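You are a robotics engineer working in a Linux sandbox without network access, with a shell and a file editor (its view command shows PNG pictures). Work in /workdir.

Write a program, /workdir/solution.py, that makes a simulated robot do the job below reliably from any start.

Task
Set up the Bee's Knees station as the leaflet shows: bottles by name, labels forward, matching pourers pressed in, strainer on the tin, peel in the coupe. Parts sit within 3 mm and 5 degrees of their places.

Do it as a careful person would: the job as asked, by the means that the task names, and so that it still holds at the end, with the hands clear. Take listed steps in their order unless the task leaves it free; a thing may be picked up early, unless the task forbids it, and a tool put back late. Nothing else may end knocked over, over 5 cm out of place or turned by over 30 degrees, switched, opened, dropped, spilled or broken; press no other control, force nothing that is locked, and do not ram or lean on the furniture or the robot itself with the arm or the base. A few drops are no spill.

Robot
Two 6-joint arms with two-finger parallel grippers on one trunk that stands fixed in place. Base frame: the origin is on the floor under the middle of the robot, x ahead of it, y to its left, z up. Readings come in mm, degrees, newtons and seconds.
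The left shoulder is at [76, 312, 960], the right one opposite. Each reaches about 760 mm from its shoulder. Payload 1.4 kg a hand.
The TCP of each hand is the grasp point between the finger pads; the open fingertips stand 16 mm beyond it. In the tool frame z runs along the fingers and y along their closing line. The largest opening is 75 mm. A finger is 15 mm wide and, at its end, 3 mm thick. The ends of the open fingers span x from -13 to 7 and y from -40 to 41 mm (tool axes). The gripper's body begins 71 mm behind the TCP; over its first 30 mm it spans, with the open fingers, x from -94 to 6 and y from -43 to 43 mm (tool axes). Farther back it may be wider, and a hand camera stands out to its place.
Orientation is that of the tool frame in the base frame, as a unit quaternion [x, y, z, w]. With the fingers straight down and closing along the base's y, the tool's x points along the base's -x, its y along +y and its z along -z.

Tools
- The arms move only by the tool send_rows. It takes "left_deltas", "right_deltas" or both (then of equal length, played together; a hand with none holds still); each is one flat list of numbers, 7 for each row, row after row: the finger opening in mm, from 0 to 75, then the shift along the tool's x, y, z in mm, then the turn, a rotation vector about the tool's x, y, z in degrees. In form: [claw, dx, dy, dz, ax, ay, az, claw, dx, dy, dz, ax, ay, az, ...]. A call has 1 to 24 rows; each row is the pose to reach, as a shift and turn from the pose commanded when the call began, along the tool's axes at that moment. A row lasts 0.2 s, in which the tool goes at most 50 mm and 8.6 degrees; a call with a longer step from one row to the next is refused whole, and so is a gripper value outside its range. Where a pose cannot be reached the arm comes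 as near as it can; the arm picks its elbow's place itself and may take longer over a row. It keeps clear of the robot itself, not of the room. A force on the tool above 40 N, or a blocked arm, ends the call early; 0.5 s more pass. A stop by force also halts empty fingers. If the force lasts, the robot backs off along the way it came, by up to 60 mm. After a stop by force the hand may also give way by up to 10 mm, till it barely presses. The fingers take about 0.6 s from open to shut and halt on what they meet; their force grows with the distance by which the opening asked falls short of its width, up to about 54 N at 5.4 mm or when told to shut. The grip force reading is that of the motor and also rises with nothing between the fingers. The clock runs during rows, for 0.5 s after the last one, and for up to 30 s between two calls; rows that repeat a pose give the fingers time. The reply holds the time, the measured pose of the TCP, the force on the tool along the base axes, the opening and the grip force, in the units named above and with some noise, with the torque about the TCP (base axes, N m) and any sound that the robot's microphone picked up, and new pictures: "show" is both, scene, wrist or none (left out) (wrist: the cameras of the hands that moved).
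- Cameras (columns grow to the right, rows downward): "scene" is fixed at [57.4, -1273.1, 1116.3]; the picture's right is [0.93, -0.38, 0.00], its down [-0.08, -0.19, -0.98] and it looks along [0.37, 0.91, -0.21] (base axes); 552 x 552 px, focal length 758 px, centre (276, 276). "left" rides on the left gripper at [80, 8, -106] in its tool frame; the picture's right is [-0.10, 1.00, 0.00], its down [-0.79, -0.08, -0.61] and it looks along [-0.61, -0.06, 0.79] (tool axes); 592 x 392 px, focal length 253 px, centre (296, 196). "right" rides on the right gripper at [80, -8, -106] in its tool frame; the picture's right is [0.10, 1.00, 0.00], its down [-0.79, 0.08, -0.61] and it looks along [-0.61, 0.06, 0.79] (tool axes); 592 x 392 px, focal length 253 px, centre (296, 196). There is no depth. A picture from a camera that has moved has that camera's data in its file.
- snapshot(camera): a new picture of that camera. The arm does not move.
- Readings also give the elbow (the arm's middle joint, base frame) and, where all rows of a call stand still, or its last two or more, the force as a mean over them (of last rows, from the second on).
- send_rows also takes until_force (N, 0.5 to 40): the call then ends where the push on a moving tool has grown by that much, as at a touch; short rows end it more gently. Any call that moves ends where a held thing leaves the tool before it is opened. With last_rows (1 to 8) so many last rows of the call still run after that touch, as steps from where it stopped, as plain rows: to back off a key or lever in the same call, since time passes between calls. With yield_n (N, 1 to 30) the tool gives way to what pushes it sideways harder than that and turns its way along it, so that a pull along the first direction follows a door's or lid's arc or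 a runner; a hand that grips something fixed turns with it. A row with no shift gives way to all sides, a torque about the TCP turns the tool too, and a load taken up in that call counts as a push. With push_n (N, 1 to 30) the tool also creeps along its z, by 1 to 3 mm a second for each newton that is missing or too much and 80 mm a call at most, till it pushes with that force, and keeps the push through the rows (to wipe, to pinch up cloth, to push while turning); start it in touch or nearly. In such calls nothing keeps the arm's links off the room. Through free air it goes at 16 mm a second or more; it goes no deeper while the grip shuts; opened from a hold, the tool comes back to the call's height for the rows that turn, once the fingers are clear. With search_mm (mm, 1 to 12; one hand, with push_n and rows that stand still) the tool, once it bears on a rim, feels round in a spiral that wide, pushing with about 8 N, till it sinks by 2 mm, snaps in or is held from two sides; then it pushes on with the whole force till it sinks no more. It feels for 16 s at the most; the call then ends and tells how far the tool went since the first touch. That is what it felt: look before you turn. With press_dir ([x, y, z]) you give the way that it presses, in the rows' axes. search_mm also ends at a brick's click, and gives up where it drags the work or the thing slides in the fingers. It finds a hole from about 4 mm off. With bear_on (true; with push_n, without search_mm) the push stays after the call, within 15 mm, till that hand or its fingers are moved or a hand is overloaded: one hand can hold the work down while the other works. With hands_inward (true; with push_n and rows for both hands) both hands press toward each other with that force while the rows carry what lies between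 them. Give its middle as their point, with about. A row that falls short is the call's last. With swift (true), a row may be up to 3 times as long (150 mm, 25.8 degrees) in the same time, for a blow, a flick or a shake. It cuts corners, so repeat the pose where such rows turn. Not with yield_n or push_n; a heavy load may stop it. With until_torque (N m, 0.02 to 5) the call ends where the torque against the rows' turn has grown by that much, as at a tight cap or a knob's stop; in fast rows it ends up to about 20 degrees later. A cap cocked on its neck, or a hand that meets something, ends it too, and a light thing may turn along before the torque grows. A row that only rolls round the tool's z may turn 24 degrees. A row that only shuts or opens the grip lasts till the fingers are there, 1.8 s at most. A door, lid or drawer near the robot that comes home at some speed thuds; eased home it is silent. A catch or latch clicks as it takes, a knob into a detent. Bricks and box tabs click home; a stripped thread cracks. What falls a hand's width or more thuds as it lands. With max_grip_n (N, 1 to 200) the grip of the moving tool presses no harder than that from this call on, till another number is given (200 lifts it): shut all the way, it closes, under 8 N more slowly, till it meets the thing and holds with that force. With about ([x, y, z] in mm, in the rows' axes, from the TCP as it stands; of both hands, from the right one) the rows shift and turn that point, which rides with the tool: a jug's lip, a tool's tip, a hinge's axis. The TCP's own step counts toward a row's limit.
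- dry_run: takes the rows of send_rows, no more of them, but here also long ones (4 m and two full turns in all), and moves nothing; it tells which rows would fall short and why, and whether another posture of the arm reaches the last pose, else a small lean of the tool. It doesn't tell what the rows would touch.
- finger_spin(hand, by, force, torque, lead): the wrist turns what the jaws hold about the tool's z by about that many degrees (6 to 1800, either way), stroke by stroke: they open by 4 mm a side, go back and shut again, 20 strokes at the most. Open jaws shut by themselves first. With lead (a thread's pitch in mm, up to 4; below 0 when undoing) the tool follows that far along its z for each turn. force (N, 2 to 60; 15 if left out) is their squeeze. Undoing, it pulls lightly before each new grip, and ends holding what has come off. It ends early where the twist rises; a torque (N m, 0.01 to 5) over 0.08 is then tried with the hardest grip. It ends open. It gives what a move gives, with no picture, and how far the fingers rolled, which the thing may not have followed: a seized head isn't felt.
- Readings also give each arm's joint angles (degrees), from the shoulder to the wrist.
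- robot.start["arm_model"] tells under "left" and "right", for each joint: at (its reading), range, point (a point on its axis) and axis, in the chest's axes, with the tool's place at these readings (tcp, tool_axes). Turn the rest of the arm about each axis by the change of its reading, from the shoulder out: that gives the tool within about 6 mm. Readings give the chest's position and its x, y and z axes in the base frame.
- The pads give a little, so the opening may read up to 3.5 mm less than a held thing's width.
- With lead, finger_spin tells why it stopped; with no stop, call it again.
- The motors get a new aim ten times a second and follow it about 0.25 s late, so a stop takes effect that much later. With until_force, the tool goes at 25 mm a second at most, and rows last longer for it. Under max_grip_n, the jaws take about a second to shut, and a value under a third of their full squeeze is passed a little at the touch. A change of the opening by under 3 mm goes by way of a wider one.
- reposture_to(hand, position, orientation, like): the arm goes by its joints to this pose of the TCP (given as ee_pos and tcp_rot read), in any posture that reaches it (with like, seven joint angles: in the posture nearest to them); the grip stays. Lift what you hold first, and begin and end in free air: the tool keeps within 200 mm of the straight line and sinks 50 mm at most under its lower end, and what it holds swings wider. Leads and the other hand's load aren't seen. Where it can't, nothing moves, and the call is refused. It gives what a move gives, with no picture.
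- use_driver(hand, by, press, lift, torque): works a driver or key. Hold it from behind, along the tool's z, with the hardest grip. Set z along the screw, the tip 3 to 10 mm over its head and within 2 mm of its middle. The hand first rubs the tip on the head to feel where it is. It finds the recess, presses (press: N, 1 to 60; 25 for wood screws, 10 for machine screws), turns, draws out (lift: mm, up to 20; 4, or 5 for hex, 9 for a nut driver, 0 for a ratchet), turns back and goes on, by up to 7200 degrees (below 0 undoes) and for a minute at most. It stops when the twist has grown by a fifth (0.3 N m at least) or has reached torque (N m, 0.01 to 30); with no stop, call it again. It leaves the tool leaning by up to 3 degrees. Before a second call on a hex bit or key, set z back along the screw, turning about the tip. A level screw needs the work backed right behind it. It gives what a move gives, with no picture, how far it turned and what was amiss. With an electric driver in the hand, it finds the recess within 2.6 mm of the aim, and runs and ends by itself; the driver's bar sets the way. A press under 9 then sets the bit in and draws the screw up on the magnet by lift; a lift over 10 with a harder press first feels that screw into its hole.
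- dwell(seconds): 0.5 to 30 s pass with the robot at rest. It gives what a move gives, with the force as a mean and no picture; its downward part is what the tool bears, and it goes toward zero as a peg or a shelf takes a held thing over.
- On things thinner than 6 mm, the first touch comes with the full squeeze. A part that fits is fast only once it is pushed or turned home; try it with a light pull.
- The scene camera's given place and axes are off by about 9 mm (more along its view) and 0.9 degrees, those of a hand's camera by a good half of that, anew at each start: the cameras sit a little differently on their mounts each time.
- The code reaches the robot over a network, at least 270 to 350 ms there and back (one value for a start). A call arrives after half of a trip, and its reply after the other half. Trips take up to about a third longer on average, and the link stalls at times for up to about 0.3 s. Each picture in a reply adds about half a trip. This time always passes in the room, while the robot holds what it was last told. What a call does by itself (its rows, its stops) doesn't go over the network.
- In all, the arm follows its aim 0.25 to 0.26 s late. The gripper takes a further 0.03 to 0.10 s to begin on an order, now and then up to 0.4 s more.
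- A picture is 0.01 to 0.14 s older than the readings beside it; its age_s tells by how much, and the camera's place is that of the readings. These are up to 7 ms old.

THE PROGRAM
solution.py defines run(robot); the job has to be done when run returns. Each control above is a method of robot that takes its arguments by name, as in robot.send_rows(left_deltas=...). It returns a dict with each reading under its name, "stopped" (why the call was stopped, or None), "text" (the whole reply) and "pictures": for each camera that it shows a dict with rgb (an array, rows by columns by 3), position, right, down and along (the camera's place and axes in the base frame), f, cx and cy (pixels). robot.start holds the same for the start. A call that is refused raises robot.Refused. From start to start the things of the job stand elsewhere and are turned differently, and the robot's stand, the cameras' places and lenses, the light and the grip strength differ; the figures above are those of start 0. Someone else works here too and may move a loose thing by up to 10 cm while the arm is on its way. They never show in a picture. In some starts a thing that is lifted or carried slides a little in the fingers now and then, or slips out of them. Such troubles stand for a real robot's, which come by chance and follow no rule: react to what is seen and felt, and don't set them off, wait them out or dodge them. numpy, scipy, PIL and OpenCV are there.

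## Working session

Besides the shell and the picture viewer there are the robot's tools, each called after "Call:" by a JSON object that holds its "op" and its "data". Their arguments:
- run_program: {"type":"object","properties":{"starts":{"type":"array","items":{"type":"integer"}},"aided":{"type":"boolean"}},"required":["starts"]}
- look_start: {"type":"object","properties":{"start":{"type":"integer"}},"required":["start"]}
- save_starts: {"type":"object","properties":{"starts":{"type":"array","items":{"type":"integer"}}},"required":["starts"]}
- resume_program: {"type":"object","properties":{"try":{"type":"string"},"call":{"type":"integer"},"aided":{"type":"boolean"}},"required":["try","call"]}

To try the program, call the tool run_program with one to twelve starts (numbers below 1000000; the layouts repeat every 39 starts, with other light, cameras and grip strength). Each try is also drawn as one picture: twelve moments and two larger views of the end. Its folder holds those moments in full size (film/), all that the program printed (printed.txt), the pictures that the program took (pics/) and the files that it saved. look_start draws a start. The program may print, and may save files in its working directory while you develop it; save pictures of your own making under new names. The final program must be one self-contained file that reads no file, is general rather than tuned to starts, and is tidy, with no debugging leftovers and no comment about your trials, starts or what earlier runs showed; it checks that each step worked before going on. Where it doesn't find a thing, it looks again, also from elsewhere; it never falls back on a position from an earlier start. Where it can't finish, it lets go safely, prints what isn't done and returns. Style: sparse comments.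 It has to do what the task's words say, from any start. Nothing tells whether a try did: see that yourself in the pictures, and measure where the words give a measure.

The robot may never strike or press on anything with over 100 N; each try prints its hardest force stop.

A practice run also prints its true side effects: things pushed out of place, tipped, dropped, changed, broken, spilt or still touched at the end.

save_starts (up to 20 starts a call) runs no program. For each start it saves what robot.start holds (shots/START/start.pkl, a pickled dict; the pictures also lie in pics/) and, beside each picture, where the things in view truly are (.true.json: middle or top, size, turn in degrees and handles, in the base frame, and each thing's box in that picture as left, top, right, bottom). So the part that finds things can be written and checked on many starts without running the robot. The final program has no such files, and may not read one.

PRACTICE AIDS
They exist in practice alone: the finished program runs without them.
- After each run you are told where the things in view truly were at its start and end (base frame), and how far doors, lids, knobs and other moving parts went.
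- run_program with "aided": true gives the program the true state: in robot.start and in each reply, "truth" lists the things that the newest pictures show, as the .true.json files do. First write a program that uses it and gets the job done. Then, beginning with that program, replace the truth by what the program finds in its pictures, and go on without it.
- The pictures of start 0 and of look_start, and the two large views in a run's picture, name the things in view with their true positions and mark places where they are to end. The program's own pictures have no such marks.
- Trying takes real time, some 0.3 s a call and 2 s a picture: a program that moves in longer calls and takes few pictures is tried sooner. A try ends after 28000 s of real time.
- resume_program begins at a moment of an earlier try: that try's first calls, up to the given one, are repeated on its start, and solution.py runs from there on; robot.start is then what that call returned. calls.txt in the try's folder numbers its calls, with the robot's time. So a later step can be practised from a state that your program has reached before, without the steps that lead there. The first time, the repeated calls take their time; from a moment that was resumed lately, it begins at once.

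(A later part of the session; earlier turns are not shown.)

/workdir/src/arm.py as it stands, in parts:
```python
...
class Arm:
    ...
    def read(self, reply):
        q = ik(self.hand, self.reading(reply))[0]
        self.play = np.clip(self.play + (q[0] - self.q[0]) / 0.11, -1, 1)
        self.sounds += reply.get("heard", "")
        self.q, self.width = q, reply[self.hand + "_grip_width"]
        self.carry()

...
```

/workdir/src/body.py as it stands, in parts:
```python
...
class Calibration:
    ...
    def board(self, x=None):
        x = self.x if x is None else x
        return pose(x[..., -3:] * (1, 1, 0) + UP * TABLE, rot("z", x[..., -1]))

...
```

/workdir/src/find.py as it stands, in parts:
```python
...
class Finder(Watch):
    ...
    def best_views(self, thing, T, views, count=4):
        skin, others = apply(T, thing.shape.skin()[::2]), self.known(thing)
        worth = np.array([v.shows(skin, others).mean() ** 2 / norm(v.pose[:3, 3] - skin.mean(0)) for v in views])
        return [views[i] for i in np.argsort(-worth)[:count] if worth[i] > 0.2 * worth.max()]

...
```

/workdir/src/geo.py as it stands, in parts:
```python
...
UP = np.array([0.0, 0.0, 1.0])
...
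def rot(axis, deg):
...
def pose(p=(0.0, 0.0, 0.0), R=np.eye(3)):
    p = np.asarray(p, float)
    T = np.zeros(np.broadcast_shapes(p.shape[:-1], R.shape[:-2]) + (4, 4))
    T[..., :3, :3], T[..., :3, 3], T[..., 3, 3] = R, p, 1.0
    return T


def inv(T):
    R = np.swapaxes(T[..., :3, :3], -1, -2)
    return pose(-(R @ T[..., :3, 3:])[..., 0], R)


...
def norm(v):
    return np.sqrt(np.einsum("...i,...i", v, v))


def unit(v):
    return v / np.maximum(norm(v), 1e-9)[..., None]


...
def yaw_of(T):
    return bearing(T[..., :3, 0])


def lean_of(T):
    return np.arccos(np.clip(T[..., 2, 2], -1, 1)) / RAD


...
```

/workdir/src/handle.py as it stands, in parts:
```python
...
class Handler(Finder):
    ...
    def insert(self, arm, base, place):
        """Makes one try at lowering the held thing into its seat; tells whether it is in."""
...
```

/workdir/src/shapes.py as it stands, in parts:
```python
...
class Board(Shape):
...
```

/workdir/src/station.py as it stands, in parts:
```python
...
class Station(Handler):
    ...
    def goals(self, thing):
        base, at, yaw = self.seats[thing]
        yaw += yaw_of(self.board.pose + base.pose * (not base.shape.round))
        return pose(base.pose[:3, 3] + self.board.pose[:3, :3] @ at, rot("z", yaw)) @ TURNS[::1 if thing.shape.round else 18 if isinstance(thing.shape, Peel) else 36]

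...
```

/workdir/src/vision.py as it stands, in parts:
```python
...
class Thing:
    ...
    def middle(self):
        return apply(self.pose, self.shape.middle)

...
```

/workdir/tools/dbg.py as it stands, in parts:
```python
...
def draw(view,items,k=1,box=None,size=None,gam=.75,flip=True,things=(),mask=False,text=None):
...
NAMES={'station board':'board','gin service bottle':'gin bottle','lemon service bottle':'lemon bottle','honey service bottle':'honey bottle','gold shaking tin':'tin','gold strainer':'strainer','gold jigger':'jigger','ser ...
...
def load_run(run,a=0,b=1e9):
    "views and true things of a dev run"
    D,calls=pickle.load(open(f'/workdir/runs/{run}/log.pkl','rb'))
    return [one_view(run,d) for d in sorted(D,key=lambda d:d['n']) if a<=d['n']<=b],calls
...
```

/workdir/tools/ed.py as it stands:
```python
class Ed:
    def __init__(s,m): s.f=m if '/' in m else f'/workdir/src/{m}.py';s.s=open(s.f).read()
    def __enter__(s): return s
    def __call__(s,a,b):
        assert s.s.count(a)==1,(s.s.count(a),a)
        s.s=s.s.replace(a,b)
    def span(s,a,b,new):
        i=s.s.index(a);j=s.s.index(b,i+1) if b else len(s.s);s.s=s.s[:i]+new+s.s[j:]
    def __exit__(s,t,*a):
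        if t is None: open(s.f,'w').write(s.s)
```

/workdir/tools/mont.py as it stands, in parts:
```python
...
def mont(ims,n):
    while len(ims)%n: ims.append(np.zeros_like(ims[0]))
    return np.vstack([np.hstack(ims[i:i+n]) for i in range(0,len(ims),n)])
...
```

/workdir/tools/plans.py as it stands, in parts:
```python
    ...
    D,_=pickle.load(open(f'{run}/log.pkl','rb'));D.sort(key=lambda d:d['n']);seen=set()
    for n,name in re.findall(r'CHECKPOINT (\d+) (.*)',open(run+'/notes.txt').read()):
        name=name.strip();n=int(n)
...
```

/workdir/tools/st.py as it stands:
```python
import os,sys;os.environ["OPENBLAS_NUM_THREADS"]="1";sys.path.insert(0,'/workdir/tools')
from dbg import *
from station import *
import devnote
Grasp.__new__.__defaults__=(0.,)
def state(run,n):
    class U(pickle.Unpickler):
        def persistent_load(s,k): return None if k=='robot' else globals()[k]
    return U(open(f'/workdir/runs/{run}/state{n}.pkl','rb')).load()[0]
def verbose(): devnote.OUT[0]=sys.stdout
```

Call:
{"op": "run_program", "data": {"starts": [63,66,70,71,72,73,74,75,76,77], "aided": true}}

```text
start 63: the program ran to its end; ended at 2498 s after 1283 calls; force stops 0; side effects: none; picture: runs/042_start63/film.png
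truly, at the start (base frame, mm): station board middle [455.0, -100.0, 752.0], turned -90.0 degrees; gin service bottle middle [530.0, 127.0, 825.0], turned 8.0 degrees; lemon service bottle middle [549.0, 319.0, 825.0], turned -8.0 degrees; honey service bottle middle [448.0, 116.0, 825.0], turned -122.0 degrees; gold shaking tin middle [562.0, -438.0, 800.0], turned -178.0 degrees; gold strainer middle [411.0, -397.0, 746.0], turned 174.0 degrees; gold jigger middle [380.0, 352.0, 786.0], turned 14.0 degrees; service coupe middle [427.0, 236.0, 799.0], turned 102.0 degrees; lemon peel curl middle [471.0, -537.0, 752.0], turned -81.0 degrees; green pourer middle [423.0, -302.0, 788.0], turned -91.0 degrees; yellow pourer middle [321.0, -235.0, 782.0], turned -173.0 degrees; orange pourer middle [493.0, -303.0, 788.0], turned -91.0 degrees; sugar lump middle [380.0, 543.0, 752.0], turned -75.0 degrees; sugar lump middle [380.0, 577.0, 752.0], turned -105.0 degrees; sugar dish middle [380.0, 560.0, 744.0], turned -90.0 degrees; pourer holder middle [422.0, -303.0, 752.0], turned -91.0 degrees
truly, at the end (base frame, mm): station board middle [455.0, -100.0, 752.0], turned -90.0 degrees; gin service bottle middle [511.0, -4.0, 834.0], turned -90.0 degrees; lemon service bottle middle [511.0, -101.0, 834.0], turned -90.0 degrees; honey service bottle middle [510.0, -195.0, 834.0], turned -90.0 degrees; gold shaking tin middle [405.0, -5.0, 809.0], turned -126.0 degrees; gold strainer middle [405.0, 31.0, 865.0], turned 90.0 degrees; gold jigger middle [404.0, -99.0, 795.0], turned -5.0 degrees; service coupe middle [406.0, -195.0, 808.0], turned 2.0 degrees; lemon peel curl middle [407.0, -195.0, 829.0], turned 88.0 degrees; green pourer middle [511.0, -3.0, 943.0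], turned -90.0 degrees; yellow pourer middle [511.0, -100.0, 943.0], turned -89.0 degrees; orange pourer middle [510.0, -194.0, 943.0], turned -89.0 degrees; sugar lump middle [380.0, 543.0, 752.0], turned -75.0 degrees; sugar lump middle [380.0, 577.0, 752.0], turned -105.0 degrees; sugar dish middle [380.0, 560.0, 744.0], turned -90.0 degrees; peel dish middle [473.0, -536.0, 744.0], turned -101.0 degrees
The station is set up.
real 1683 cpu 107 calls 1283 pics 225

start 66: the program ran to its end; ended at 2709 s after 1480 calls; force stops 0; side effects: none; picture: runs/042_start66/film.png
truly, at the start (base frame, mm): station board middle [453.0, -83.0, 752.0], turned -88.0 degrees; gin service bottle middle [499.0, 200.0, 825.0], turned -67.0 degrees; lemon service bottle middle [610.0, 201.0, 825.0], turned 76.0 degrees; honey service bottle middle [416.0, 123.0, 825.0], turned -84.0 degrees; gold shaking tin middle [610.0, -503.0, 800.0], turned -175.0 degrees; gold strainer middle [443.0, -411.0, 746.0], turned -177.0 degrees; gold jigger middle [484.0, 342.0, 786.0], turned -133.0 degrees; service coupe middle [378.0, 227.0, 799.0], turned -20.0 degrees; lemon peel curl middle [373.0, -514.0, 752.0], turned -90.0 degrees; green pourer middle [458.0, -307.0, 788.0], turned -84.0 degrees; yellow pourer middle [329.0, -328.0, 782.0], turned 45.0 degrees; orange pourer middle [527.0, -301.0, 788.0], turned -84.0 degrees; pourer holder middle [458.0, -308.0, 752.0], turned -84.0 degrees; station leaflet middle [679.0, -167.0, 873.0], turned -90.0 degrees
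truly, at the end (base frame, mm): station board middle [453.0, -83.0, 752.0], turned -88.0 degrees; gin service bottle middle [505.0, 14.0, 834.0], turned -88.0 degrees; lemon service bottle middle [508.0, -80.0, 834.0], turned -88.0 degrees; honey service bottle middle [513.0, -175.0, 834.0], turned -88.0 degrees; gold shaking tin middle [400.0, 11.0, 809.0], turned -112.0 degrees; gold strainer middle [399.0, 48.0, 865.0], turned 93.0 degrees; gold jigger middle [403.0, -85.0, 795.0], turned 150.0 degrees; service coupe middle [407.0, -181.0, 808.0], turned -9.0 degrees; lemon peel curl middle [408.0, -181.0, 829.0], turned 91.0 degrees; green pourer middle [505.0, 15.0, 943.0], turned -88.0 degrees; yellow pourer middle [508.0, -79.0, 943.0], turned -87.0 degrees; orange pourer middle [513.0, -174.0, 943.0], turned -87.0 degrees; peel dish middle [375.0, -514.0, 744.0], turned -110.0 degrees; key holder middle [370.0, 740.0, 749.0], turned -90.0 degrees
The station is set up.
real 1896 cpu 133 calls 1480 pics 262

start 70: the program ran to its end; ended at 2482 s after 1360 calls; force stops 0; side effects: none; picture: runs/042_start70/film.png
truly, at the start (base frame, mm): station board middle [457.0, -8.0, 752.0], turned -91.0 degrees; gin service bottle middle [583.0, 282.0, 825.0], turned -102.0 degrees; lemon service bottle middle [590.0, 398.0, 825.0], turned -41.0 degrees; honey service bottle middle [487.0, 240.0, 825.0], turned -61.0 degrees; gold shaking tin middle [661.0, -289.0, 800.0], turned 7.0 degrees; gold strainer middle [443.0, -306.0, 746.0], turned 178.0 degrees; gold jigger middle [357.0, 231.0, 786.0], turned -111.0 degrees; service coupe middle [465.0, 396.0, 799.0], turned -46.0 degrees; lemon peel curl middle [499.0, -433.0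, 752.0], turned -57.0 degrees; green pourer middle [434.0, -211.0, 788.0], turned -89.0 degrees; yellow pourer middle [364.0, -212.0, 788.0], turned -89.0 degrees; orange pourer middle [572.0, -191.0, 772.0], turned 163.0 degrees; peel dish middle [500.0, -432.0, 744.0], turned -77.0 degrees; pourer holder middle [434.0, -212.0, 752.0], turned -89.0 degrees; cobbler cap middle [380.0, -730.0, 752.0], turned -90.0 degrees; cobbler tin middle [470.0, -780.0, 795.0], turned -90.0 degrees
truly, at the end (base frame, mm): station board middle [457.0, -8.0, 752.0], turned -91.0 degrees; gin service bottle middle [516.0, 87.0, 834.0], turned -91.0 degrees; lemon service bottle middle [514.0, -10.0, 834.0], turned -90.0 degrees; honey service bottle middle [512.0, -103.0, 834.0], turned -90.0 degrees; gold shaking tin middle [409.0, 89.0, 809.0], turned 44.0 degrees; gold strainer middle [411.0, 126.0, 865.0], turned 89.0 degrees; gold jigger middle [407.0, -6.0, 795.0], turned -142.0 degrees; service coupe middle [406.0, -102.0, 808.0], turned -105.0 degrees; lemon peel curl middle [406.0, -103.0, 829.0], turned 87.0 degrees; green pourer middle [516.0, 87.0, 943.0], turned -92.0 degrees; yellow pourer middle [514.0, -9.0, 943.0], turned -90.0 degrees; orange pourer middle [512.0, -103.0, 943.0], turned -89.0 degrees; sugar lump middle [380.0, 643.0, 752.0], turned -75.0 degrees; sugar dish middle [380.0, 660.0, 744.0], turned -90.0 degrees; cobbler cap middle [380.0, -730.0, 752.0], turned -90.0 degrees
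The station is set up.
real 1734 cpu 119 calls 1360 pics 228

start 71: the program ran to its end; ended at 2535 s after 1409 calls; force stops 0; side effects: none; picture: runs/042_start71/film.png
truly, at the start (base frame, mm): station board middle [386.0, -56.0, 752.0], turned -86.0 degrees; gin service bottle middle [535.0, 257.0, 825.0], turned 92.0 degrees; lemon service bottle middle [469.0, 386.0, 825.0], turned 35.0 degrees; honey service bottle middle [444.0, 268.0, 825.0], turned -166.0 degrees; gold shaking tin middle [609.0, -342.0, 800.0], turned -18.0 degrees; gold strainer middle [377.0, -365.0, 746.0], turned -180.0 degrees; gold jigger middle [367.0, 164.0, 786.0], turned 71.0 degrees; service coupe middle [337.0, 269.0, 799.0], turned 14.0 degrees; lemon peel curl middle [379.0, -505.0, 752.0], turned -58.0 degrees; green pourer middle [395.0, -268.0, 788.0], turned -92.0 degrees; yellow pourer middle [325.0, -266.0, 788.0], turned -92.0 degrees; orange pourer middle [465.0, -271.0, 788.0], turned -92.0 degrees; pourer holder middle [395.0, -269.0, 752.0], turned -92.0 degrees; sugar lump middle [330.0, 593.0, 752.0], turned -75.0 degrees; sugar dish middle [330.0, 610.0, 744.0], turned -90.0 degrees; sugar lump middle [330.0, 627.0, 752.0], turned -105.0 degrees
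truly, at the end (base frame, mm): station board middle [386.0, -56.0, 752.0], turned -86.0 degrees; gin service bottle middle [435.0, 42.0, 834.0], turned -86.0 degrees; lemon service bottle middle [442.0, -52.0, 834.0], turned -86.0 degrees; honey service bottle middle [449.0, -148.0, 834.0], turned -86.0 degrees; gold shaking tin middle [328.0, 34.0, 809.0], turned 42.0 degrees; gold strainer middle [326.0, 72.0, 865.0], turned 94.0 degrees; gold jigger middle [337.0, -60.0, 795.0], turned -25.0 degrees; service coupe middle [344.0, -154.0, 808.0], turned -119.0 degrees; lemon peel curl middle [343.0, -153.0, 829.0], turned 95.0 degrees; green pourer middle [435.0, 43.0, 943.0], turned -87.0 degrees; yellow pourer middle [442.0, -51.0, 943.0], turned -85.0 degrees; orange pourer middle [449.0, -147.0, 943.0], turned -85.0 degrees; peel dish middle [381.0, -504.0, 744.0], turned -78.0 degrees
The station is set up.
real 1786 cpu 118 calls 1409 pics 246

start 72: the program ran to its end; ended at 2432 s after 1328 calls; force stops 0; side effects: none; picture: runs/042_start72/film.png
truly, at the start (base frame, mm): station board middle [363.0, -50.0, 752.0], turned -93.0 degrees; gin service bottle middle [535.0, 215.0, 825.0], turned -69.0 degrees; lemon service bottle middle [430.0, 266.0, 825.0], turned -24.0 degrees; honey service bottle middle [409.0, 178.0, 825.0], turned 176.0 degrees; gold shaking tin middle [607.0, -375.0, 800.0], turned -172.0 degrees; gold strainer middle [335.0, -359.0, 746.0], turned 180.0 degrees; gold jigger middle [431.0, 411.0, 786.0], turned 119.0 degrees; service coupe middle [298.0, 365.0, 799.0], turned 107.0 degrees; lemon peel curl middle [281.0, -466.0, 752.0], turned -44.0 degrees; green pourer middle [345.0, -269.0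, 788.0], turned -90.0 degrees; yellow pourer middle [217.0, -265.0, 782.0], turned 80.0 degrees; orange pourer middle [415.0, -268.0, 788.0], turned -90.0 degrees; pourer holder middle [345.0, -270.0, 752.0], turned -90.0 degrees; peel dish middle [282.0, -464.0, 744.0], turned -64.0 degrees; station leaflet middle [584.0, -50.0, 873.0], turned -90.0 degrees
truly, at the end (base frame, mm): station board middle [363.0, -50.0, 752.0], turned -93.0 degrees; gin service bottle middle [425.0, 41.0, 834.0], turned -93.0 degrees; lemon service bottle middle [420.0, -53.0, 834.0], turned -92.0 degrees; honey service bottle middle [414.0, -147.0, 834.0], turned -93.0 degrees; gold shaking tin middle [319.0, 49.0, 809.0], turned -125.0 degrees; gold strainer middle [322.0, 86.0, 865.0], turned 87.0 degrees; gold jigger middle [314.0, -48.0, 795.0], turned 16.0 degrees; service coupe middle [309.0, -142.0, 808.0], turned -53.0 degrees; lemon peel curl middle [309.0, -142.0, 829.0], turned 87.0 degrees; green pourer middle [425.0, 42.0, 943.0], turned -93.0 degrees; yellow pourer middle [420.0, -52.0, 943.0], turned -92.0 degrees; orange pourer middle [414.0, -146.0, 943.0], turned -93.0 degrees; sugar lump middle [280.0, 593.0, 752.0], turned -75.0 degrees; peel dish middle [282.0, -464.0, 744.0], turned -64.0 degrees; sugar lump middle [280.0, 627.0, 752.0], turned -105.0 degrees; sugar dish middle [280.0, 610.0, 744.0], turned -90.0 degrees
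The station is set up.
real 1783 cpu 118 calls 1328 pics 234

start 73: the program ran to its end; ended at 2537 s after 1383 calls; force stops 0; side effects: none; picture: runs/042_start73/film.png
truly, at the start (base frame, mm): station board middle [445.0, 0.0, 752.0], turned -89.0 degrees; gin service bottle middle [572.0, 277.0, 825.0], turned -70.0 degrees; lemon service bottle middle [477.0, 367.0, 825.0], turned 130.0 degrees; honey service bottle middle [479.0, 211.0, 825.0], turned -107.0 degrees; gold shaking tin middle [608.0, -283.0, 800.0], turned 176.0 degrees; gold strainer middle [427.0, -315.0, 746.0], turned -180.0 degrees; gold jigger middle [668.0, 310.0, 786.0], turned 156.0 degrees; service coupe middle [364.0, 303.0, 799.0], turned 19.0 degrees; lemon peel curl middle [371.0, -429.0, 752.0], turned -64.0 degrees; green pourer middle [427.0, -210.0, 788.0], turned -83.0 degrees; yellow pourer middle [357.0, -219.0, 788.0], turned -83.0 degrees; orange pourer middle [496.0, -202.0, 788.0], turned -83.0 degrees; peel dish middle [373.0, -428.0, 744.0], turned -85.0 degrees; sugar lump middle [380.0, 643.0, 752.0], turned -75.0 degrees; pourer holder middle [427.0, -211.0, 752.0], turned -83.0 degrees; sugar dish middle [380.0, 660.0, 744.0], turned -90.0 degrees
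truly, at the end (base frame, mm): station board middle [445.0, 0.0, 752.0], turned -89.0 degrees; gin service bottle middle [501.0, 96.0, 834.0], turned -90.0 degrees; lemon service bottle middle [500.0, 0.0, 834.0], turned -90.0 degrees; honey service bottle middle [502.0, -95.0, 834.0], turned -90.0 degrees; gold shaking tin middle [394.0, 95.0, 809.0], turned -135.0 degrees; gold strainer middle [394.0, 133.0, 865.0], turned 91.0 degrees; gold jigger middle [395.0, 0.0, 795.0], turned -160.0 degrees; service coupe middle [397.0, -97.0, 808.0], turned -107.0 degrees; green pourer middle [501.0, 97.0, 943.0], turned -91.0 degrees; yellow pourer middle [500.0, 1.0, 943.0], turned -88.0 degrees; orange pourer middle [502.0, -94.0, 943.0], turned -88.0 degrees; peel dish middle [373.0, -428.0, 744.0], turned -85.0 degrees; sugar lump middle [380.0, 643.0, 752.0], turned -75.0 degrees; sugar lump middle [380.0, 677.0, 752.0], turned -105.0 degrees; sugar dish middle [380.0, 660.0, 744.0], turned -90.0 degrees; cobbler cap middle [380.0, -730.0, 752.0], turned -90.0 degrees
The station is set up.
real 1787 cpu 117 calls 1383 pics 245

start 74: the program ran to its end; ended at 2598 s after 1467 calls; force stops 0; side effects: none; picture: runs/042_start74/film.png
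truly, at the start (base frame, mm): station board middle [458.0, -71.0, 752.0], turned -86.0 degrees; gin service bottle middle [549.0, 212.0, 825.0], turned -67.0 degrees; lemon service bottle middle [537.0, 292.0, 825.0], turned 83.0 degrees; honey service bottle middle [440.0, 147.0, 825.0], turned -4.0 degrees; gold shaking tin middle [639.0, -467.0, 800.0], turned 104.0 degrees; gold strainer middle [427.0, -415.0, 746.0], turned -180.0 degrees; gold jigger middle [345.0, 186.0, 786.0], turned 53.0 degrees; service coupe middle [418.0, 304.0, 799.0], turned -135.0 degrees; lemon peel curl middle [393.0, -517.0, 752.0], turned -105.0 degrees; green pourer middle [452.0, -314.0, 788.0], turned -84.0 degrees; yellow pourer middle [319.0, -338.0, 782.0], turned 176.0 degrees; orange pourer middle [522.0, -307.0, 788.0], turned -84.0 degrees; pourer holder middle [453.0, -315.0, 752.0], turned -84.0 degrees; station leaflet middle [684.0, -100.0, 873.0], turned -90.0 degrees
truly, at the end (base frame, mm): station board middle [458.0, -71.0, 752.0], turned -86.0 degrees; gin service bottle middle [509.0, 27.0, 834.0], turned -86.0 degrees; lemon service bottle middle [514.0, -68.0, 834.0], turned -86.0 degrees; honey service bottle middle [521.0, -161.0, 834.0], turned -86.0 degrees; gold shaking tin middle [404.0, 21.0, 809.0], turned 165.0 degrees; gold strainer middle [402.0, 58.0, 865.0], turned 94.0 degrees; gold jigger middle [408.0, -73.0, 795.0], turned -15.0 degrees; service coupe middle [414.0, -170.0, 808.0], turned 119.0 degrees; lemon peel curl middle [415.0, -169.0, 829.0], turned 93.0 degrees; green pourer middle [509.0, 28.0, 943.0], turned -87.0 degrees; yellow pourer middle [514.0, -67.0, 943.0], turned -85.0 degrees; orange pourer middle [521.0,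 -160.0, 943.0], turned -86.0 degrees; sugar lump middle [380.0, 543.0, 752.0], turned -75.0 degrees; sugar dish middle [380.0, 560.0, 744.0], turned -90.0 degrees; peel dish middle [395.0, -517.0, 744.0], turned -125.0 degrees; fountain finial middle [460.0, 640.0, 756.0], turned -90.0 degrees
The station is set up.
real 1910 cpu 122 calls 1467 pics 254

start 75: the program ran to its end; ended at 2502 s after 1351 calls; force stops 0; side effects: none; picture: runs/042_start75/film.png
truly, at the start (base frame, mm): station board middle [438.0, -2.0, 752.0], turned -92.0 degrees; gin service bottle middle [651.0, 257.0, 825.0], turned -87.0 degrees; lemon service bottle middle [540.0, 424.0, 825.0], turned 17.0 degrees; honey service bottle middle [444.0, 222.0, 825.0], turned -106.0 degrees; gold shaking tin middle [662.0, -290.0, 800.0], turned -33.0 degrees; gold strainer middle [445.0, -307.0, 746.0], turned -176.0 degrees; gold jigger middle [330.0, 378.0, 786.0], turned -72.0 degrees; service coupe middle [432.0, 359.0, 799.0], turned 16.0 degrees; lemon peel curl middle [427.0, -429.0, 752.0], turned -58.0 degrees; green pourer middle [460.0, -210.0, 788.0], turned -91.0 degrees; yellow pourer middle [337.0, -214.0, 782.0], turned -112.0 degrees; orange pourer middle [530.0, -211.0, 788.0], turned -91.0 degrees; peel dish middle [428.0, -428.0, 744.0], turned -78.0 degrees; pourer holder middle [460.0, -210.0, 752.0], turned -91.0 degrees; cobbler cap middle [380.0, -730.0, 752.0], turned -90.0 degrees; station leaflet middle [677.0, -3.0, 873.0], turned -91.0 degrees
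truly, at the end (base frame, mm): station board middle [438.0, -2.0, 752.0], turned -92.0 degrees; gin service bottle middle [498.0, 90.0, 834.0], turned -92.0 degrees; lemon service bottle middle [495.0, -5.0, 834.0], turned -92.0 degrees; honey service bottle middle [490.0, -99.0, 834.0], turned -92.0 degrees; gold shaking tin middle [392.0, 94.0, 809.0], turned -1.0 degrees; gold strainer middle [394.0, 131.0, 865.0], turned 88.0 degrees; gold jigger middle [389.0, 0.0, 795.0], turned -144.0 degrees; service coupe middle [385.0, -94.0, 808.0], turned -62.0 degrees; lemon peel curl middle [384.0, -95.0, 829.0], turned 88.0 degrees; green pourer middle [498.0, 91.0, 943.0], turned -93.0 degrees; yellow pourer middle [495.0, -4.0, 943.0], turned -90.0 degrees; orange pourer middle [490.0, -98.0, 943.0], turned -91.0 degrees; peel dish middle [428.0, -428.0, 744.0], turned -78.0 degrees; cobbler cap middle [380.0, -730.0, 752.0], turned -90.0 degrees
The station is set up.
real 1796 cpu 111 calls 1351 pics 235

start 76: the program ran to its end; ended at 2659 s after 1456 calls; force stops 0; side effects: none; picture: runs/042_start76/film.png
truly, at the start (base frame, mm): station board middle [407.0, -43.0, 752.0], turned -84.0 degrees; gin service bottle middle [597.0, 222.0, 825.0], turned 34.0 degrees; lemon service bottle middle [476.0, 349.0, 825.0], turned 52.0 degrees; honey service bottle middle [465.0, 252.0, 825.0], turned -30.0 degrees; gold shaking tin middle [513.0, -390.0, 800.0], turned 99.0 degrees; gold strainer middle [377.0, -365.0, 746.0], turned -180.0 degrees; gold jigger middle [374.0, 201.0, 786.0], turned 39.0 degrees; service coupe middle [336.0, 386.0, 799.0], turned -55.0 degrees; lemon peel curl middle [407.0, -477.0, 752.0],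 turned -93.0 degrees; green pourer middle [366.0, -258.0, 788.0], turned -96.0 degrees; yellow pourer middle [296.0, -250.0, 788.0], turned -96.0 degrees; orange pourer middle [436.0, -266.0, 788.0], turned -96.0 degrees; pourer holder middle [366.0, -259.0, 752.0], turned -96.0 degrees; station leaflet middle [634.0, -50.0, 873.0], turned -90.0 degrees; sugar lump middle [330.0, 593.0, 752.0], turned -75.0 degrees
truly, at the end (base frame, mm): station board middle [407.0, -43.0, 752.0], turned -84.0 degrees; gin service bottle middle [454.0, 57.0, 834.0], turned -83.0 degrees; lemon service bottle middle [464.0, -36.0, 834.0], turned -84.0 degrees; honey service bottle middle [473.0, -134.0, 834.0], turned -84.0 degrees; gold shaking tin middle [347.0, 48.0, 809.0], turned 162.0 degrees; gold strainer middle [343.0, 85.0, 865.0], turned 95.0 degrees; gold jigger middle [358.0, -48.0, 795.0], turned -85.0 degrees; service coupe middle [367.0, -143.0, 808.0], turned 151.0 degrees; lemon peel curl middle [367.0, -142.0, 829.0], turned 96.0 degrees; green pourer middle [454.0, 58.0, 943.0], turned -87.0 degrees; yellow pourer middle [464.0, -36.0, 943.0], turned -82.0 degrees; orange pourer middle [473.0, -133.0, 943.0], turned -84.0 degrees; sugar lump middle [330.0, 593.0, 752.0], turned -75.0 degrees; sugar lump middle [330.0, 627.0, 752.0], turned -105.0 degrees; sugar dish middle [330.0, 610.0, 744.0], turned -90.0 degrees; peel dish middle [409.0, -476.0, 744.0], turned -113.0 degrees
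The station is set up.
real 1922 cpu 125 calls 1456 pics 249

start 77: the program ran to its end; ended at 2323 s after 1313 calls; force stops 0; side effects: none; picture: runs/042_start77/film.png
truly, at the start (base frame, mm): station board middle [480.0, -62.0, 752.0], turned -88.0 degrees; gin service bottle middle [686.0, 221.0, 825.0], turned -103.0 degrees; lemon service bottle middle [658.0, 316.0, 825.0], turned -155.0 degrees; honey service bottle middle [510.0, 142.0, 825.0], turned 65.0 degrees; gold shaking tin middle [668.0, -340.0, 800.0], turned 109.0 degrees; gold strainer middle [477.0, -365.0, 746.0], turned -180.0 degrees; gold jigger middle [485.0, 233.0, 786.0], turned 125.0 degrees; service coupe middle [484.0, 376.0, 799.0], turned 154.0 degrees; lemon peel curl middle [514.0, -469.0, 752.0], turned -44.0 degrees; green pourer middle [478.0, -274.0, 788.0], turned -92.0 degrees; yellow pourer middle [408.0, -271.0, 788.0], turned -92.0 degrees; orange pourer middle [548.0, -276.0, 788.0], turned -92.0 degrees; pourer holder middle [478.0, -275.0, 752.0], turned -92.0 degrees; station leaflet middle [712.0, -41.0, 873.0], turned -92.0 degrees
truly, at the end (base frame, mm): station board middle [480.0, -62.0, 752.0], turned -88.0 degrees; gin service bottle middle [534.0, 36.0, 834.0], turned -88.0 degrees; lemon service bottle middle [536.0, -61.0, 834.0], turned -88.0 degrees; honey service bottle middle [540.0, -155.0, 834.0], turned -88.0 degrees; gold shaking tin middle [429.0, 32.0, 809.0], turned 150.0 degrees; gold strainer middle [429.0, 70.0, 865.0], turned 91.0 degrees; gold jigger middle [430.0, -63.0, 795.0], turned 77.0 degrees; service coupe middle [433.0, -158.0, 808.0], turned 67.0 degrees; green pourer middle [534.0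, 36.0, 943.0], turned -89.0 degrees; yellow pourer middle [536.0, -60.0, 943.0], turned -87.0 degrees; orange pourer middle [540.0, -154.0, 943.0], turned -88.0 degrees
The station is set up.
real 1672 cpu 112 calls 1313 pics 233
```

```bash
cd /workdir; cp -r src /tmp/src_bak7; python tools/ev.py 042 300; cat tools/ev.py
```

```text
63: |giB@118 L55 |leB@203 L55 |hoB@293 R55 |grP@386 R50 L50 |yeP@507 R30 R40 |orP@620 R40 R40 |ti@734 R30 |st@811 R10 L10 |ji@1005 L30 |co@1098 L45 |pe@1191 R20 FINAL pe:2.2/-2/180
66: |giB@171 L45 |leB@256 L45 R55 <barred left arm has no free way > |hoB@401 R45 |grP@498 R50 L50 |yeP@617 R40 R70 R40 |orP@809 R40 R40 |ti@926 R45 |st@1013 R10 L10 |ji@1181 L30 |co@1269 L45 |pe@1385 R20 FINAL pe:2.3/-1/176
70: <barred right arm has no free way > |giB@115 L45 |leB@216 L45 |hoB@307 L55 |grP@392 R50 L50 |yeP@508 R50 R50 |orP@638 R90 R40 R40 |ti@847 R45 |st@927 R10 L0 |ji@1080 L30 |co@1178 L30 |pe@1270 R20 FINAL 
71: |giB@108 L45 L45 |leB@254 L45 |hoB@350 L65 |grP@442 R40 L40 |yeP@574 R40 R40 |orP@689 R40 R40 |ti@800 R30 |st@886 R0 L0 |ji@1059 L15 |co@1151 L30 <barred right arm has no free way > |pe@1238 R20 R20 FINAL 
72: |giB@119 L45 |leB@209 L45 |hoB@297 L55 F F |grP@413 R40 L40 |yeP@535 R20 R40 |orP@658 R40 R40 |ti@781 R30 |st@868 R0 L0 |ji@1011 L15 |co@1094 L30 |pe@1187 R10 R20 FINAL st:2.3/0/0
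73: |giB@108 L45 |leB@206 L45 L45 R45 |hoB@430 L55 |grP@526 R50 L40 |yeP@643 R50 R50 |orP@759 R40 R40 |ti@869 R30 |st@952 R10 L0 |ji@1092 F <REFIND jigger is not where it was> L45 |co@1207 L30 <barred right arm has no free way > |pe@1287 R20 FINAL 
74: <barred right arm has no free way > |giB@108 L45 |leB@203 L45 L45 |hoB@339 <DOUBT jigger 3.93> <REFIND jigger is not where it was> R55 |grP@470 R50 L50 |yeP@598 R30 R40 |orP@718 R40 R40 |ti@840 R45 |st@920 R10 L10 |ji@1064 L30 <barred right arm has no free way > |co@1220 L45 |pe@1373 R20 FINAL st:3.1/0/0 ti:2.6/0/0
75: |giB@129 L55 |leB@213 L45 |hoB@299 L55 |grP@392 R50 L40 |yeP@514 L40 R40 |orP@641 R40 R40 |ti@757 R45 |st@854 R10 L0 |ji@998 L15 <barred right arm has no free way > |co@1078 L30 |pe@1201 R20 R20 FINAL 
76: |giB@106 L45 |leB@212 L45 |hoB@306 L55 F <TROUBLE honey bottle slid in fingers> <SET DOWN honey bottle > R55 |grP@512 R50 L40 |yeP@626 L50 R40 |orP@747 R40 R40 |ti@867 R16 |st@946 R10 L0 |ji@1118 L15 |co@1206 L30 |pe@1302 R20 R20 FINAL grP:1.5/-3/0 hoB:2.4/0/0 orP:2.5/0/0
77: <barred left arm has no free way > |giB@106 L55 |leB@196 L65 |hoB@290 L45 R55 <barred left arm has no free way > |grP@434 R50 L50 |yeP@552 R40 R50 |orP@667 R40 R40 |ti@780 R45 |st@858 R10 L10 |ji@1023 L30 |co@1105 L45 |pe@1218 R20 FINAL st:3.8/-1/0 ti:2.4/0/0
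# ev.py runprefix [-v]: one line of events per start
import sys,glob,re,pickle,numpy as np
sys.path.insert(0,'/workdir/tools')
from dbg import *
def short(n): n=n.split();return n[0][:2]+(n[1][0].upper() if len(n)>1 and n[1] in('bottle','pourer') else '')
def final(run):
    try: D,calls=pickle.load(open(run+'/log.pkl','rb'))
    except Exception: return ''
    tr={}
    for c in calls:
        for t in c[3].get('truth') or []: tr[NAMES.get(t['name'])]=t
    if 'board' not in tr: return ''
    B=true_pose(tr['board']);y=tr['board']['yaw'];o=[]
    G={'strainer':(-95,-50,120,180),'peel':(95,-50,81,0)}
    for x,b,p,t in zip(Board.COLUMNS,('gin','lemon','honey'),('green','yellow','orange'),('tin','jigger','coupe')):
        G[b+' bottle']=x,56,10,0;G[p+' pourer']=x,56,162,0;G[t]=x,-50,10,0
    for n,g in G.items():
        s=shape_of(n);d=apply(true_pose(tr[n]),s.middle)-apply(B@pose(g[:3],rot('z',g[3])),s.middle)+UP;a=0 if s.round else wrap(tr[n]['yaw']-y-g[3],180 if n=='peel' else 360)
        if norm(d)>2.2 or abs(a)>2.5 or (n!='peel' and tr[n].get('tilt',0)>1): o.append('%s:%.1f/%d/%d'%(short(n),norm(d),a,tr[n].get('tilt',0)) if norm(d)<30 else short(n)+':-')
    return ' FINAL '+' '.join(o)
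for run in sorted(glob.glob(f'/workdir/runs/{sys.argv[1]}*')):
    out=[]
    for l in open(run+'/notes.txt'):
        l=re.sub(r'^\d+','',l).strip();w=None
        if l.startswith('CHECKPOINT'): w='|%s@%s'%(short(l.split(None,2)[2]),l.split()[1])
        elif l.startswith('MOVE'): w=('L' if ' left ' in l else 'R')+str(round(180-float(l.split('] ')[1].split()[0])))
        elif l.startswith(('TROUBLE','again','REFIND','DOUBT','CRASH','STOPPED','SET DOWN','barred')): w='<'+re.sub(r'the |\[.*','',l)[:60 if not l.startswith('CRASH') else 400]+'>' if not l.startswith('CRASH') else l
        elif l.startswith('FAR'): w='F'
        elif l.startswith('REPLY') and 'snap' not in l and "None {'stops so" not in l: w='<'+l[6:70]+'>'
        if w and (not out or w!=out[-1] or len(w)<5): out.append(w)
    print(run.split('start')[-1]+':',' '.join(out)[:int(sys.argv[2]) if len(sys.argv)>2 else 1100]+final(run))
```

```bash
cd /workdir; cat tools/bias.py; cat > tools/endmiss.py <<'E'
# endmiss.py RUNPREFIX...: the program's own end estimates in the board frame
import sys,glob,re;sys.path.insert(0,'/workdir/tools')
from st import *
G={'strainer':(-95,-50,120,180),'peel':(95,-50,81,0)}
for x,b,p,t in zip(Board.COLUMNS,('gin','lemon','honey'),('green','yellow','orange'),('tin','jigger','coupe')):
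    G[b+' bottle']=x,56,10,0;G[p+' pourer']=x,56,162,0;G[t]=x,-50,10,0
A={n:[] for n in Station.ORDER}
for pre in sys.argv[1:]:
  for r in sorted(glob.glob(f'/workdir/runs/{pre}*')):
    m=re.findall(r'END (\d+)',open(r+'/notes.txt').read())
    if not m: continue
    s=state(r.split('/')[-1],m[-1])
    if len(s.done)<11: continue
    o=[]
    for n in Station.ORDER:
        t=s.things[n];d=(inv(s.board.pose)@t.pose)[:3,3]-G[n][:3];A[n].append(d);o.append('%.1f'%norm(d[:2]))
    print(r.split('/')[-1],'yaw %.1f'%yaw_of(s.board.pose),' '.join(o))
for n,v in A.items(): print(n,np.mean(v,0),np.std(v,0))
E
python tools/endmiss.py 042; python tools/bias.py 042 2>&1 | tail -15; grep -n "class Tin" -A32 src/shapes.py
```

```text
# bias.py prefix...: true final offsets in the board's frame, per thing
import sys,glob;sys.path.insert(0,'/workdir/tools')
from dbg import *
np.set_printoptions(precision=1,suppress=True,linewidth=200)
G={'strainer':(-95,-50,120,180),'peel':(95,-50,81,0)}
for x,b,p,t in zip(Board.COLUMNS,('gin','lemon','honey'),('green','yellow','orange'),('tin','jigger','coupe')):
    G[b+' bottle']=x,56,10,0;G[p+' pourer']=x,56,162,0;G[t]=x,-50,10,0
E={n:[] for n in G}
for run in sorted(r for p in sys.argv[1:] for r in glob.glob(f'/workdir/runs/{p}*')):
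    try: D,calls=pickle.load(open(run+'/log.pkl','rb'))
    except Exception: continue
    tr={}
    for c in calls:
        for t in c[3].get('truth') or []: tr[NAMES.get(t['name'])]=t
    if 'board' not in tr: continue
    B=true_pose(tr['board']);y=tr['board']['yaw']
    for n,g in G.items():
        s=shape_of(n);d=apply(inv(B),apply(true_pose(tr[n]),s.middle))-apply(pose(g[:3],rot('z',g[3])),s.middle);a=0 if s.round else wrap(tr[n]['yaw']-y-g[3],180 if n=='peel' else 360)
        if norm(d)<12 and abs(a)<20: E[n].append(np.r_[d,a])
for n,e in E.items(): print(n,len(e),'mean',np.mean(e,0),'sd',np.std(e,0),'max',norm(np.array(e)[:,:3]).max().round(1))
print(tr['strainer'])
042_start63 yaw -89.3 1.8 1.0 1.1 1.0 0.8 1.3 0.6 0.3 1.3 1.2 2.1
042_start66 yaw -87.5 0.1 0.5 0.3 0.5 0.6 0.8 1.4 2.3 0.5 1.3 1.8
042_start70 yaw -91.1 0.8 1.6 1.3 1.6 1.1 0.5 1.0 2.0 0.2 0.6 0.5
042_start71 yaw -85.6 0.8 0.3 1.8 0.5 0.8 1.2 1.7 0.8 0.9 0.9 0.7
042_start72 yaw -93.5 0.7 0.8 0.7 1.2 0.6 0.8 0.6 1.0 1.2 1.3 1.4
042_start73 yaw -89.7 0.3 1.1 1.7 0.7 1.3 1.3 0.8 1.0 0.3 1.2 1.4
042_start74 yaw -86.1 0.9 0.8 1.3 1.0 0.8 1.9 1.8 1.7 1.6 0.9 1.4
042_start75 yaw -92.0 1.3 0.8 1.0 1.2 0.8 1.2 0.9 1.0 0.7 1.1 1.8
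042_start76 yaw -83.9 0.8 1.6 1.5 0.9 2.0 1.5 2.0 3.1 1.0 0.5 0.8
042_start77 yaw -88.3 0.8 0.3 0.7 1.3 0.6 1.6 1.7 1.6 0.5 0.8 2.2
gin bottle [ 0.03  0.34 -0.84] [0.81 0.38 0.31]
lemon bottle [ 0.47  0.24 -0.84] [0.63 0.55 0.17]
honey bottle [ 0.16 -0.14 -0.5 ] [1.01 0.65 0.16]
green pourer [-0.15  0.65 -0.72] [0.73 0.27 0.24]
yellow pourer [ 0.12  0.34 -0.51] [0.79 0.55 0.23]
orange pourer [-0.08  0.07 -0.47] [0.99 0.79 0.32]
tin [-0.64  0.18 -0.6 ] [0.66 0.96 0.22]
strainer [-0.66  0.54 -0.23] [0.74 1.23 0.38]
jigger [-0.28  0.13 -1.23] [0.6  0.62 0.27]
coupe [ 0.37  0.22 -0.72] [0.73 0.56 0.23]
peel [ 0.66  0.64 -0.05] [0.62 1.05 0.44]
strainer 10 mean [-0.3  1.2 -1.  -0.1] sd [1.  1.4 0.  0.5] max 4.0
peel 10 mean [ 0.   0.7  0.  -0.6] sd [0.8 0.8 0.  1.1] max 2.1
gin bottle 10 mean [ 0.1  0.8 -1.   0. ] sd [0.8 0.8 0.  0.4] max 2.1
green pourer 10 mean [ 0.3  0.9 -0.5 -1. ] sd [0.6 0.8 0.  0.9] max 2.0
tin 10 mean [-0.6  0.6 -1.   0. ] sd [0.9 1.1 0.  0. ] max 2.8
lemon bottle 10 mean [ 0.4  0.3 -1.   0.1] sd [0.8 0.8 0.  0.5] max 2.0
yellow pourer 10 mean [ 0.5  0.3 -0.5  1.2] sd [0.7 0.8 0.  0.4] max 1.5
jigger 10 mean [-0.4  0.2 -1.5  0. ] sd [0.7 0.6 0.  0. ] max 2.1
honey bottle 10 mean [ 0.1  0.1 -1.   0. ] sd [1.1 0.6 0.  0.4] max 2.6
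orange pourer 10 mean [ 0.2  0.1 -0.5  0.7] sd [1.  0.6 0.  0.6] max 2.5
coupe 10 mean [ 0.1  0.4 -1.   0. ] sd [0.8 0.6 0.  0. ] max 1.8
{'name': 'gold strainer', 'centre': [429.0, 70.0, 865.0], 'size': [145.0, 93.0, 12.0], 'yaw': 91.0, 'tilt': 0, 'foot_top_z': [859.0, 871.0]}
348:class Tin(Shape):
349-    bounds = ((-38, -38, 0), (38, 38, 120))
350-    round = topples = True
351-    mass = 0.12
352-    PROFILE = [(27.6, 0), (37.7, 120)]
353-    RIM = (37.4, 119.7, 0.7)
354-    outline = ring(*RIM[:2])
355-    gap = Turned([(0, 0)] + PROFILE + [(36, 120), (27, 2), (0, 2)])
356-
357-    def edges(self, eye):
358-        return np.vstack([contour(self.PROFILE, np.arange(5, 116, 6), eye), brim(self.outline, eye, self.RIM[2]),
359-                          crease(ring(*self.PROFILE[0]), eye, facing=(0.15 if eye[2] > 0 else -2, 2))])
360-
361-    def grasps(self):
362-        heading, tilt, side = grid(AROUND, (0, 15, 30, 45, 55), (1, -1))
363-        rim = pinches(heading, tilt, 105, 0, 36 * side, -4.3 * side, (-5, 0, 3)), 26, 4, np.abs(tilt - 15) / 60
364-        return grasp_table(rim, (pinches(*grid(AROUND, (58, 65, 72)), 58), 75, 69, 1.5),
365-                           (from_side(AROUND, 45), 75, 64, 4), (pinches(*grid(AROUND, (120, 130, 140)), 20), 75, 60, 5))
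366-
367-
368-class Jigger(Shape):
369-    bounds = ((-24, -24, 0), (24, 24, 93))
370-    round = topples = True
371-    mass, squeeze = 0.06, 12
372-    PROFILE = [(20.0, 0), (9.5, 35), (8.3, 42), (23.3, 92)]
373-    RIM = (23.1, 92.3, 0.45)
374-    outline = ring(*RIM[:2], 24)
375-    gap = Turned([(0, 0)] + PROFILE + [(22, 92), (8, 44), (0, 44)])
376-
377-    def edges(self, eye):
378-        body = np.vstack([contour(self.PROFILE, np.r_[3:33:4, 46:90:4], eye), crease(ring(*self.PROFILE[0], 24), eye, facing=(-0.1, 2))])
379-        return np.vstack([past_disc(body, eye, *self.RIM[:2]), brim(self.outline, eye, self.RIM[2])])
380-
```

```bash
cd /workdir; cat > /tmp/t13.py <<'E'
import sys,glob,re;sys.path.insert(0,'/workdir/tools')
from st import *
np.set_printoptions(precision=1)
name=sys.argv[1];nxt=Station.ORDER[Station.ORDER.index(name)+1];A=[]
for r in sorted(glob.glob('/workdir/runs/03[345]_*')+glob.glob('/workdir/runs/042_*')):
    txt=open(r+'/notes.txt').read();m=re.findall(r'CHECKPOINT (\d+) '+nxt,txt)
    if not m: continue
    s=state(r.split('/')[-1],m[0]);mv=re.findall(r'MOVE %s (\w+) .* (\S+)\n'%name,txt[:txt.index('CHECKPOINT '+m[0])])[-1]
    a=s.arms[mv[0]=='right'];t=s.things[name];d=(t.pose-s.goals(t)[0])[:3,3]
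    G=rot('z',float(mv[1]))@a.grasp.pose[:3];out=unit(G[:,3]*(1,1,0));fw=unit(G[:,2]*(1,1,0)+G[:,0]*(1,1,0)*-.3)
    side=np.cross(UP,fw)
    if name=='tin': side=out
    print(r[-11:],mv[0][0],round(180-lean_of(a.grasp.pose)),a.grasp.width,d,'side %.1f fwd %.1f'%(d@side,d@fw));A.append((d@side,d@fw,norm(d[:2])))
print(np.mean(A,0),np.std(A,0))
E
python /tmp/t13.py tin; python /tmp/t13.py strainer | tail -1; grep -n "class Strainer" -A28 src/shapes.py
```

```text
033_start11 r 45 4.0 [ 0.3  1.  -0.5] side -0.9 fwd 0.7
033_start13 r 30 4.0 [ 0.1 -1.1 -0.1] side 1.1 fwd -0.2
033_start14 r 45 4.0 [-0.3  0.8 -0.5] side -0.9 fwd 0.0
033_start17 r 55 4.0 [ 0.8  1.4 -1. ] side -0.6 fwd 1.6
033_start20 r 45 4.0 [-1.   0.2 -0.3] side 1.0 fwd -0.4
033_start23 r 16 4.0 [-0.5 -1.  -0.9] side 1.0 fwd -0.1
033_start24 r 30 4.0 [-0.1 -0.2 -0.6] side 0.1 fwd -0.2
033_start27 r 45 4.0 [-0.9  0.8 -1.4] side -1.0 fwd -0.5
033_start28 r 30 4.0 [-0.1  1.8 -1. ] side 0.2 fwd 1.7
/033_start7 r 55 4.0 [ 1.1  0.1 -0.9] side -1.0 fwd 0.5
034_start29 r 45 4.0 [-0.7  1.5 -0.2] side -1.6 fwd 0.2
034_start32 r 30 4.0 [-0.3 -0.3 -0.7] side 0.2 fwd -0.3
034_start33 r 30 4.0 [ 1.1  0.3 -0.7] side -0.4 fwd 1.2
034_start34 r 30 4.0 [-1.   0.2 -1.1] side 1.0 fwd -0.0
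034_start35 r 45 4.0 [ 0.5  1.1 -0.8] side -1.0 fwd 1.0
034_start36 r 45 4.0 [ 0.3  1.7 -0.3] side -1.6 fwd 0.9
034_start37 r 16 4.0 [ 0.7  0.2 -0.7] side -0.6 fwd -0.1
034_start38 r 45 4.0 [-1.1  0.5 -1.2] side -0.8 fwd -0.8
/034_start4 r 16 4.0 [-0.7  0.5 -1.2] side 0.3 fwd 0.7
/034_start8 r 16 4.0 [ 0.8 -0.9 -1.1] side -0.1 fwd -1.2
/035_start0 r 55 4.0 [ 1.   1.5 -0.6] side -0.4 fwd 1.8
035_start10 r 16 4.0 [ 0.4 -0.5  0.1] side -0.0 fwd -0.6
035_start12 r 55 4.0 [ 1.2  1.6 -0.7] side -1.0 fwd 1.8
035_start18 r 65 69.0 [-2.2  0.8 -0.4] side 1.1 fwd -1.1
035_start19 r 45 4.0 [ 0.2  0.5 -0.8] side -0.1 fwd 0.5
035_start21 r 30 4.0 [-0.6  0.6 -0.8] side -0.6 fwd -0.5
/035_start5 l 30 4.0 [ 0.2  1.  -0.4] side 1.0 fwd 0.1
/035_start8 r 16 4.0 [ 0.2  0.8 -0.8] side -0.7 fwd 0.6
/035_start9 r 16 4.0 [-2.  -0.8 -0.5] side 2.1 fwd 0.0
042_start63 r 30 4.0 [ 0.4 -0.6 -0.5] side -0.5 fwd -0.4
042_start66 r 45 4.0 [ 0.6  0.7 -0.5] side -0.5 fwd 0.8
042_start70 r 45 4.0 [ 0.5  1.  -0.7] side -0.9 fwd 0.8
042_start71 r 30 4.0 [-1.4 -0.2 -1. ] side 0.1 fwd -1.4
042_start72 r 30 4.0 [ 0.2  0.5 -0.7] side -0.5 fwd 0.3
042_start73 r 30 4.0 [ 0.1  0.9 -1. ] side -0.1 fwd 0.9
042_start74 r 45 4.0 [ 1.   1.4 -0.9] side -1.1 fwd 1.5
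042_start75 r 45 4.0 [ 0.6  0.1 -0.1] side 0.0 fwd 0.6
042_start76 r 16 4.0 [-1.3  1.8 -0.7] side 0.1 fwd 2.1
042_start77 r 45 4.0 [ 1.1  0.7 -1.3] side -0.5 fwd 1.3
[-0.2  0.4  1.2] [0.8 0.9 0.5]
[ 0.  -0.2  0.9] [0.7 0.6 0.4]
409:class Strainer(Shape):
410-    bounds = ((-36, -47, 0), (110, 47, 12))
411-    mass, squeeze, push = 0.04, 200, 1.5
412-    hover, depth, slack = 18.0, 10.0, 3.2
413-    DISC, TOP = 34.0, 11.2
414-    HANDLE = [(38, -8.2), (101, -10.5), (108.5, -4.5), (108.5, 4.5), (101, 10.5), (38, 8.2)]
415-    EAR = (120.0, 36.0, 50.0, 6.0)
416-
417-    def __init__(self):
418-        super().__init__()
419-        disc = ring(self.DISC, self.TOP, 48)
420-        turn, near, far, half = self.EAR
421-        a = np.abs(bearing(disc[0]))
422-        ear = np.array([(near, -half, self.TOP), (far, -half, self.TOP), (far, half, self.TOP), (near, half, self.TOP)])
423-        curves = [[c[(a > 18) & (np.abs(a - turn) > 14)] for c in disc],
424-                  strokes([(x, y, self.TOP) for x, y in self.HANDLE], step=5, closed=False)]
425-        curves += [strokes(ear @ rot("z", s * turn).T, step=4, closed=False) for s in (1, -1)]
426-        self.outline = [np.vstack(part) for part in zip(*curves)]
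427-
428-    def edges(self, eye):
429-        return crease(self.outline, eye)
430-
431-    def gap(self, p):
432-        ear = np.stack([p[..., 0], np.abs(p[..., 1]), p[..., 2]], -1) @ rot("z", self.EAR[0])
433-        disc = box_gap(np.stack([np.hypot(p[..., 0], p[..., 1]), p[..., 2]], -1), (0, 5.7), (self.DISC, 5.7))
434-        return np.minimum(disc, np.minimum(box_gap(p, (70, 0, 10.6), (40, 9, 1)), box_gap(ear, (40, 0, 10.6), (10, 6, 1))))
435-
436-    def grasps(self):
437-        heading, tilt, x = grid((0.0, 180.0), (-30, -15, 0, 10, 20, 30, 45), (54, 62, 70))
```

```bash
cd /workdir; cat > /tmp/e1.py <<'E'
import sys;sys.path.insert(0,'/workdir/tools')
from ed import Ed
with Ed('shapes') as e:
    e("    mass = 0.12\n    PROFILE = [(27.6","    mass, slack = 0.12, 3.0\n    PROFILE = [(27.6")
E
python /tmp/e1.py; sed -n 380,408p src/shapes.py; cat > /tmp/t14.py <<'E'
import sys,glob,re;sys.path.insert(0,'/workdir/tools')
from st import *
ims=[]
for run,name in (('041_start41','tin'),('041_start60','tin'),('041_start54','tin'),('041_start57','jigger'),('041_start48','jigger')):
    n=int(re.findall(r'END (\d+)',open(f'runs/{run}/notes.txt').read())[-1]);s=state(run,n);V=load_run(run,n-40,n)[0];t=s.things[name]
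    V=s.best_views(t,t.pose,V,2)
    print(run,n,t.middle(),lean_of(t.pose),[ (v['centre'],v['tilt']) for k,v in V[-1].truth.items() if NAMES.get(k)==name])
    ims+=[draw(v,[(t.shape,t.pose)],k=.62,text=run) for v in V]
cv2.imwrite('v/a.png',mont(ims,4))
E
python /tmp/t14.py
```

```text
    def grasps(self):
        heading, tilt = grid(AROUND, (0, 15, 30, 45, 55, 65))
        rim = pinches(heading, tilt, 80, pad=(-2, 0, 6)), 70, 46, np.abs(tilt - 25) / 90
        return grasp_table(rim, (from_side(AROUND, 40), 50, 21, 4))


class Coupe(Shape):
    bounds = ((-45, -45, 0), (45, 45, 118))
    round = topples = True
    mass = 0.12
    PROFILE = [(34.1, 0), (34.1, 2), (10.0, 7), (4.8, 15), (4.8, 56), (7.0, 65), (17.5, 71), (32.5, 81),
               (41.0, 93), (44.7, 106), (44.5, 118)]
    RIM = (43.3, 116.4, 1.4)
    outline = ring(*RIM[:2], 40)
    FLOOR = 68.0
    gap = Turned(hollow(PROFILE, 3, FLOOR))

    def edges(self, eye):
        return np.vstack([tube(self.outline, eye, self.RIM[2], 1.0 if eye[2] > self.RIM[1] else 0.25),
                          contour(self.PROFILE, np.r_[18:56:5, 72:114:4], eye, weight=0.5),
                          crease(ring(*self.PROFILE[1]), eye, weight=0.5)])

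    def grasps(self):
        heading, tilt, side = grid(AROUND, (0, 15, 30, 45, 55), (1, -1))
        rim = pinches(heading, tilt, 105, aside=42.5 * side, pad=(-5, 0, 3)), 24, 4, np.abs(tilt - 15) / 60
        return grasp_table(rim, (from_side(AROUND, 36), 36, 9, 4))


041_start41 1231 [ 521.14 -373.52  773.31] 84.81613369288448 [([514.0, -374.0, 773.0], 85)]
041_start60 1629 [ 565.83 -311.97  776.22] 81.85904045011094 [([575.0, -306.0, 776.0], 82)]
041_start54 2225 [ 586.09 -137.15   72.01] 85.31733442988642 [([621.0, -299.0, 772.0], 85)]
041_start57 1556 [618.06 364.33 761.11] 88.17521395364602 [([624.0, 368.0, 762.0], 88)]
041_start48 1698 [291.5  164.44 761.35] 88.47688009159687 [([296.0, 160.0, 762.0], 88)]
```

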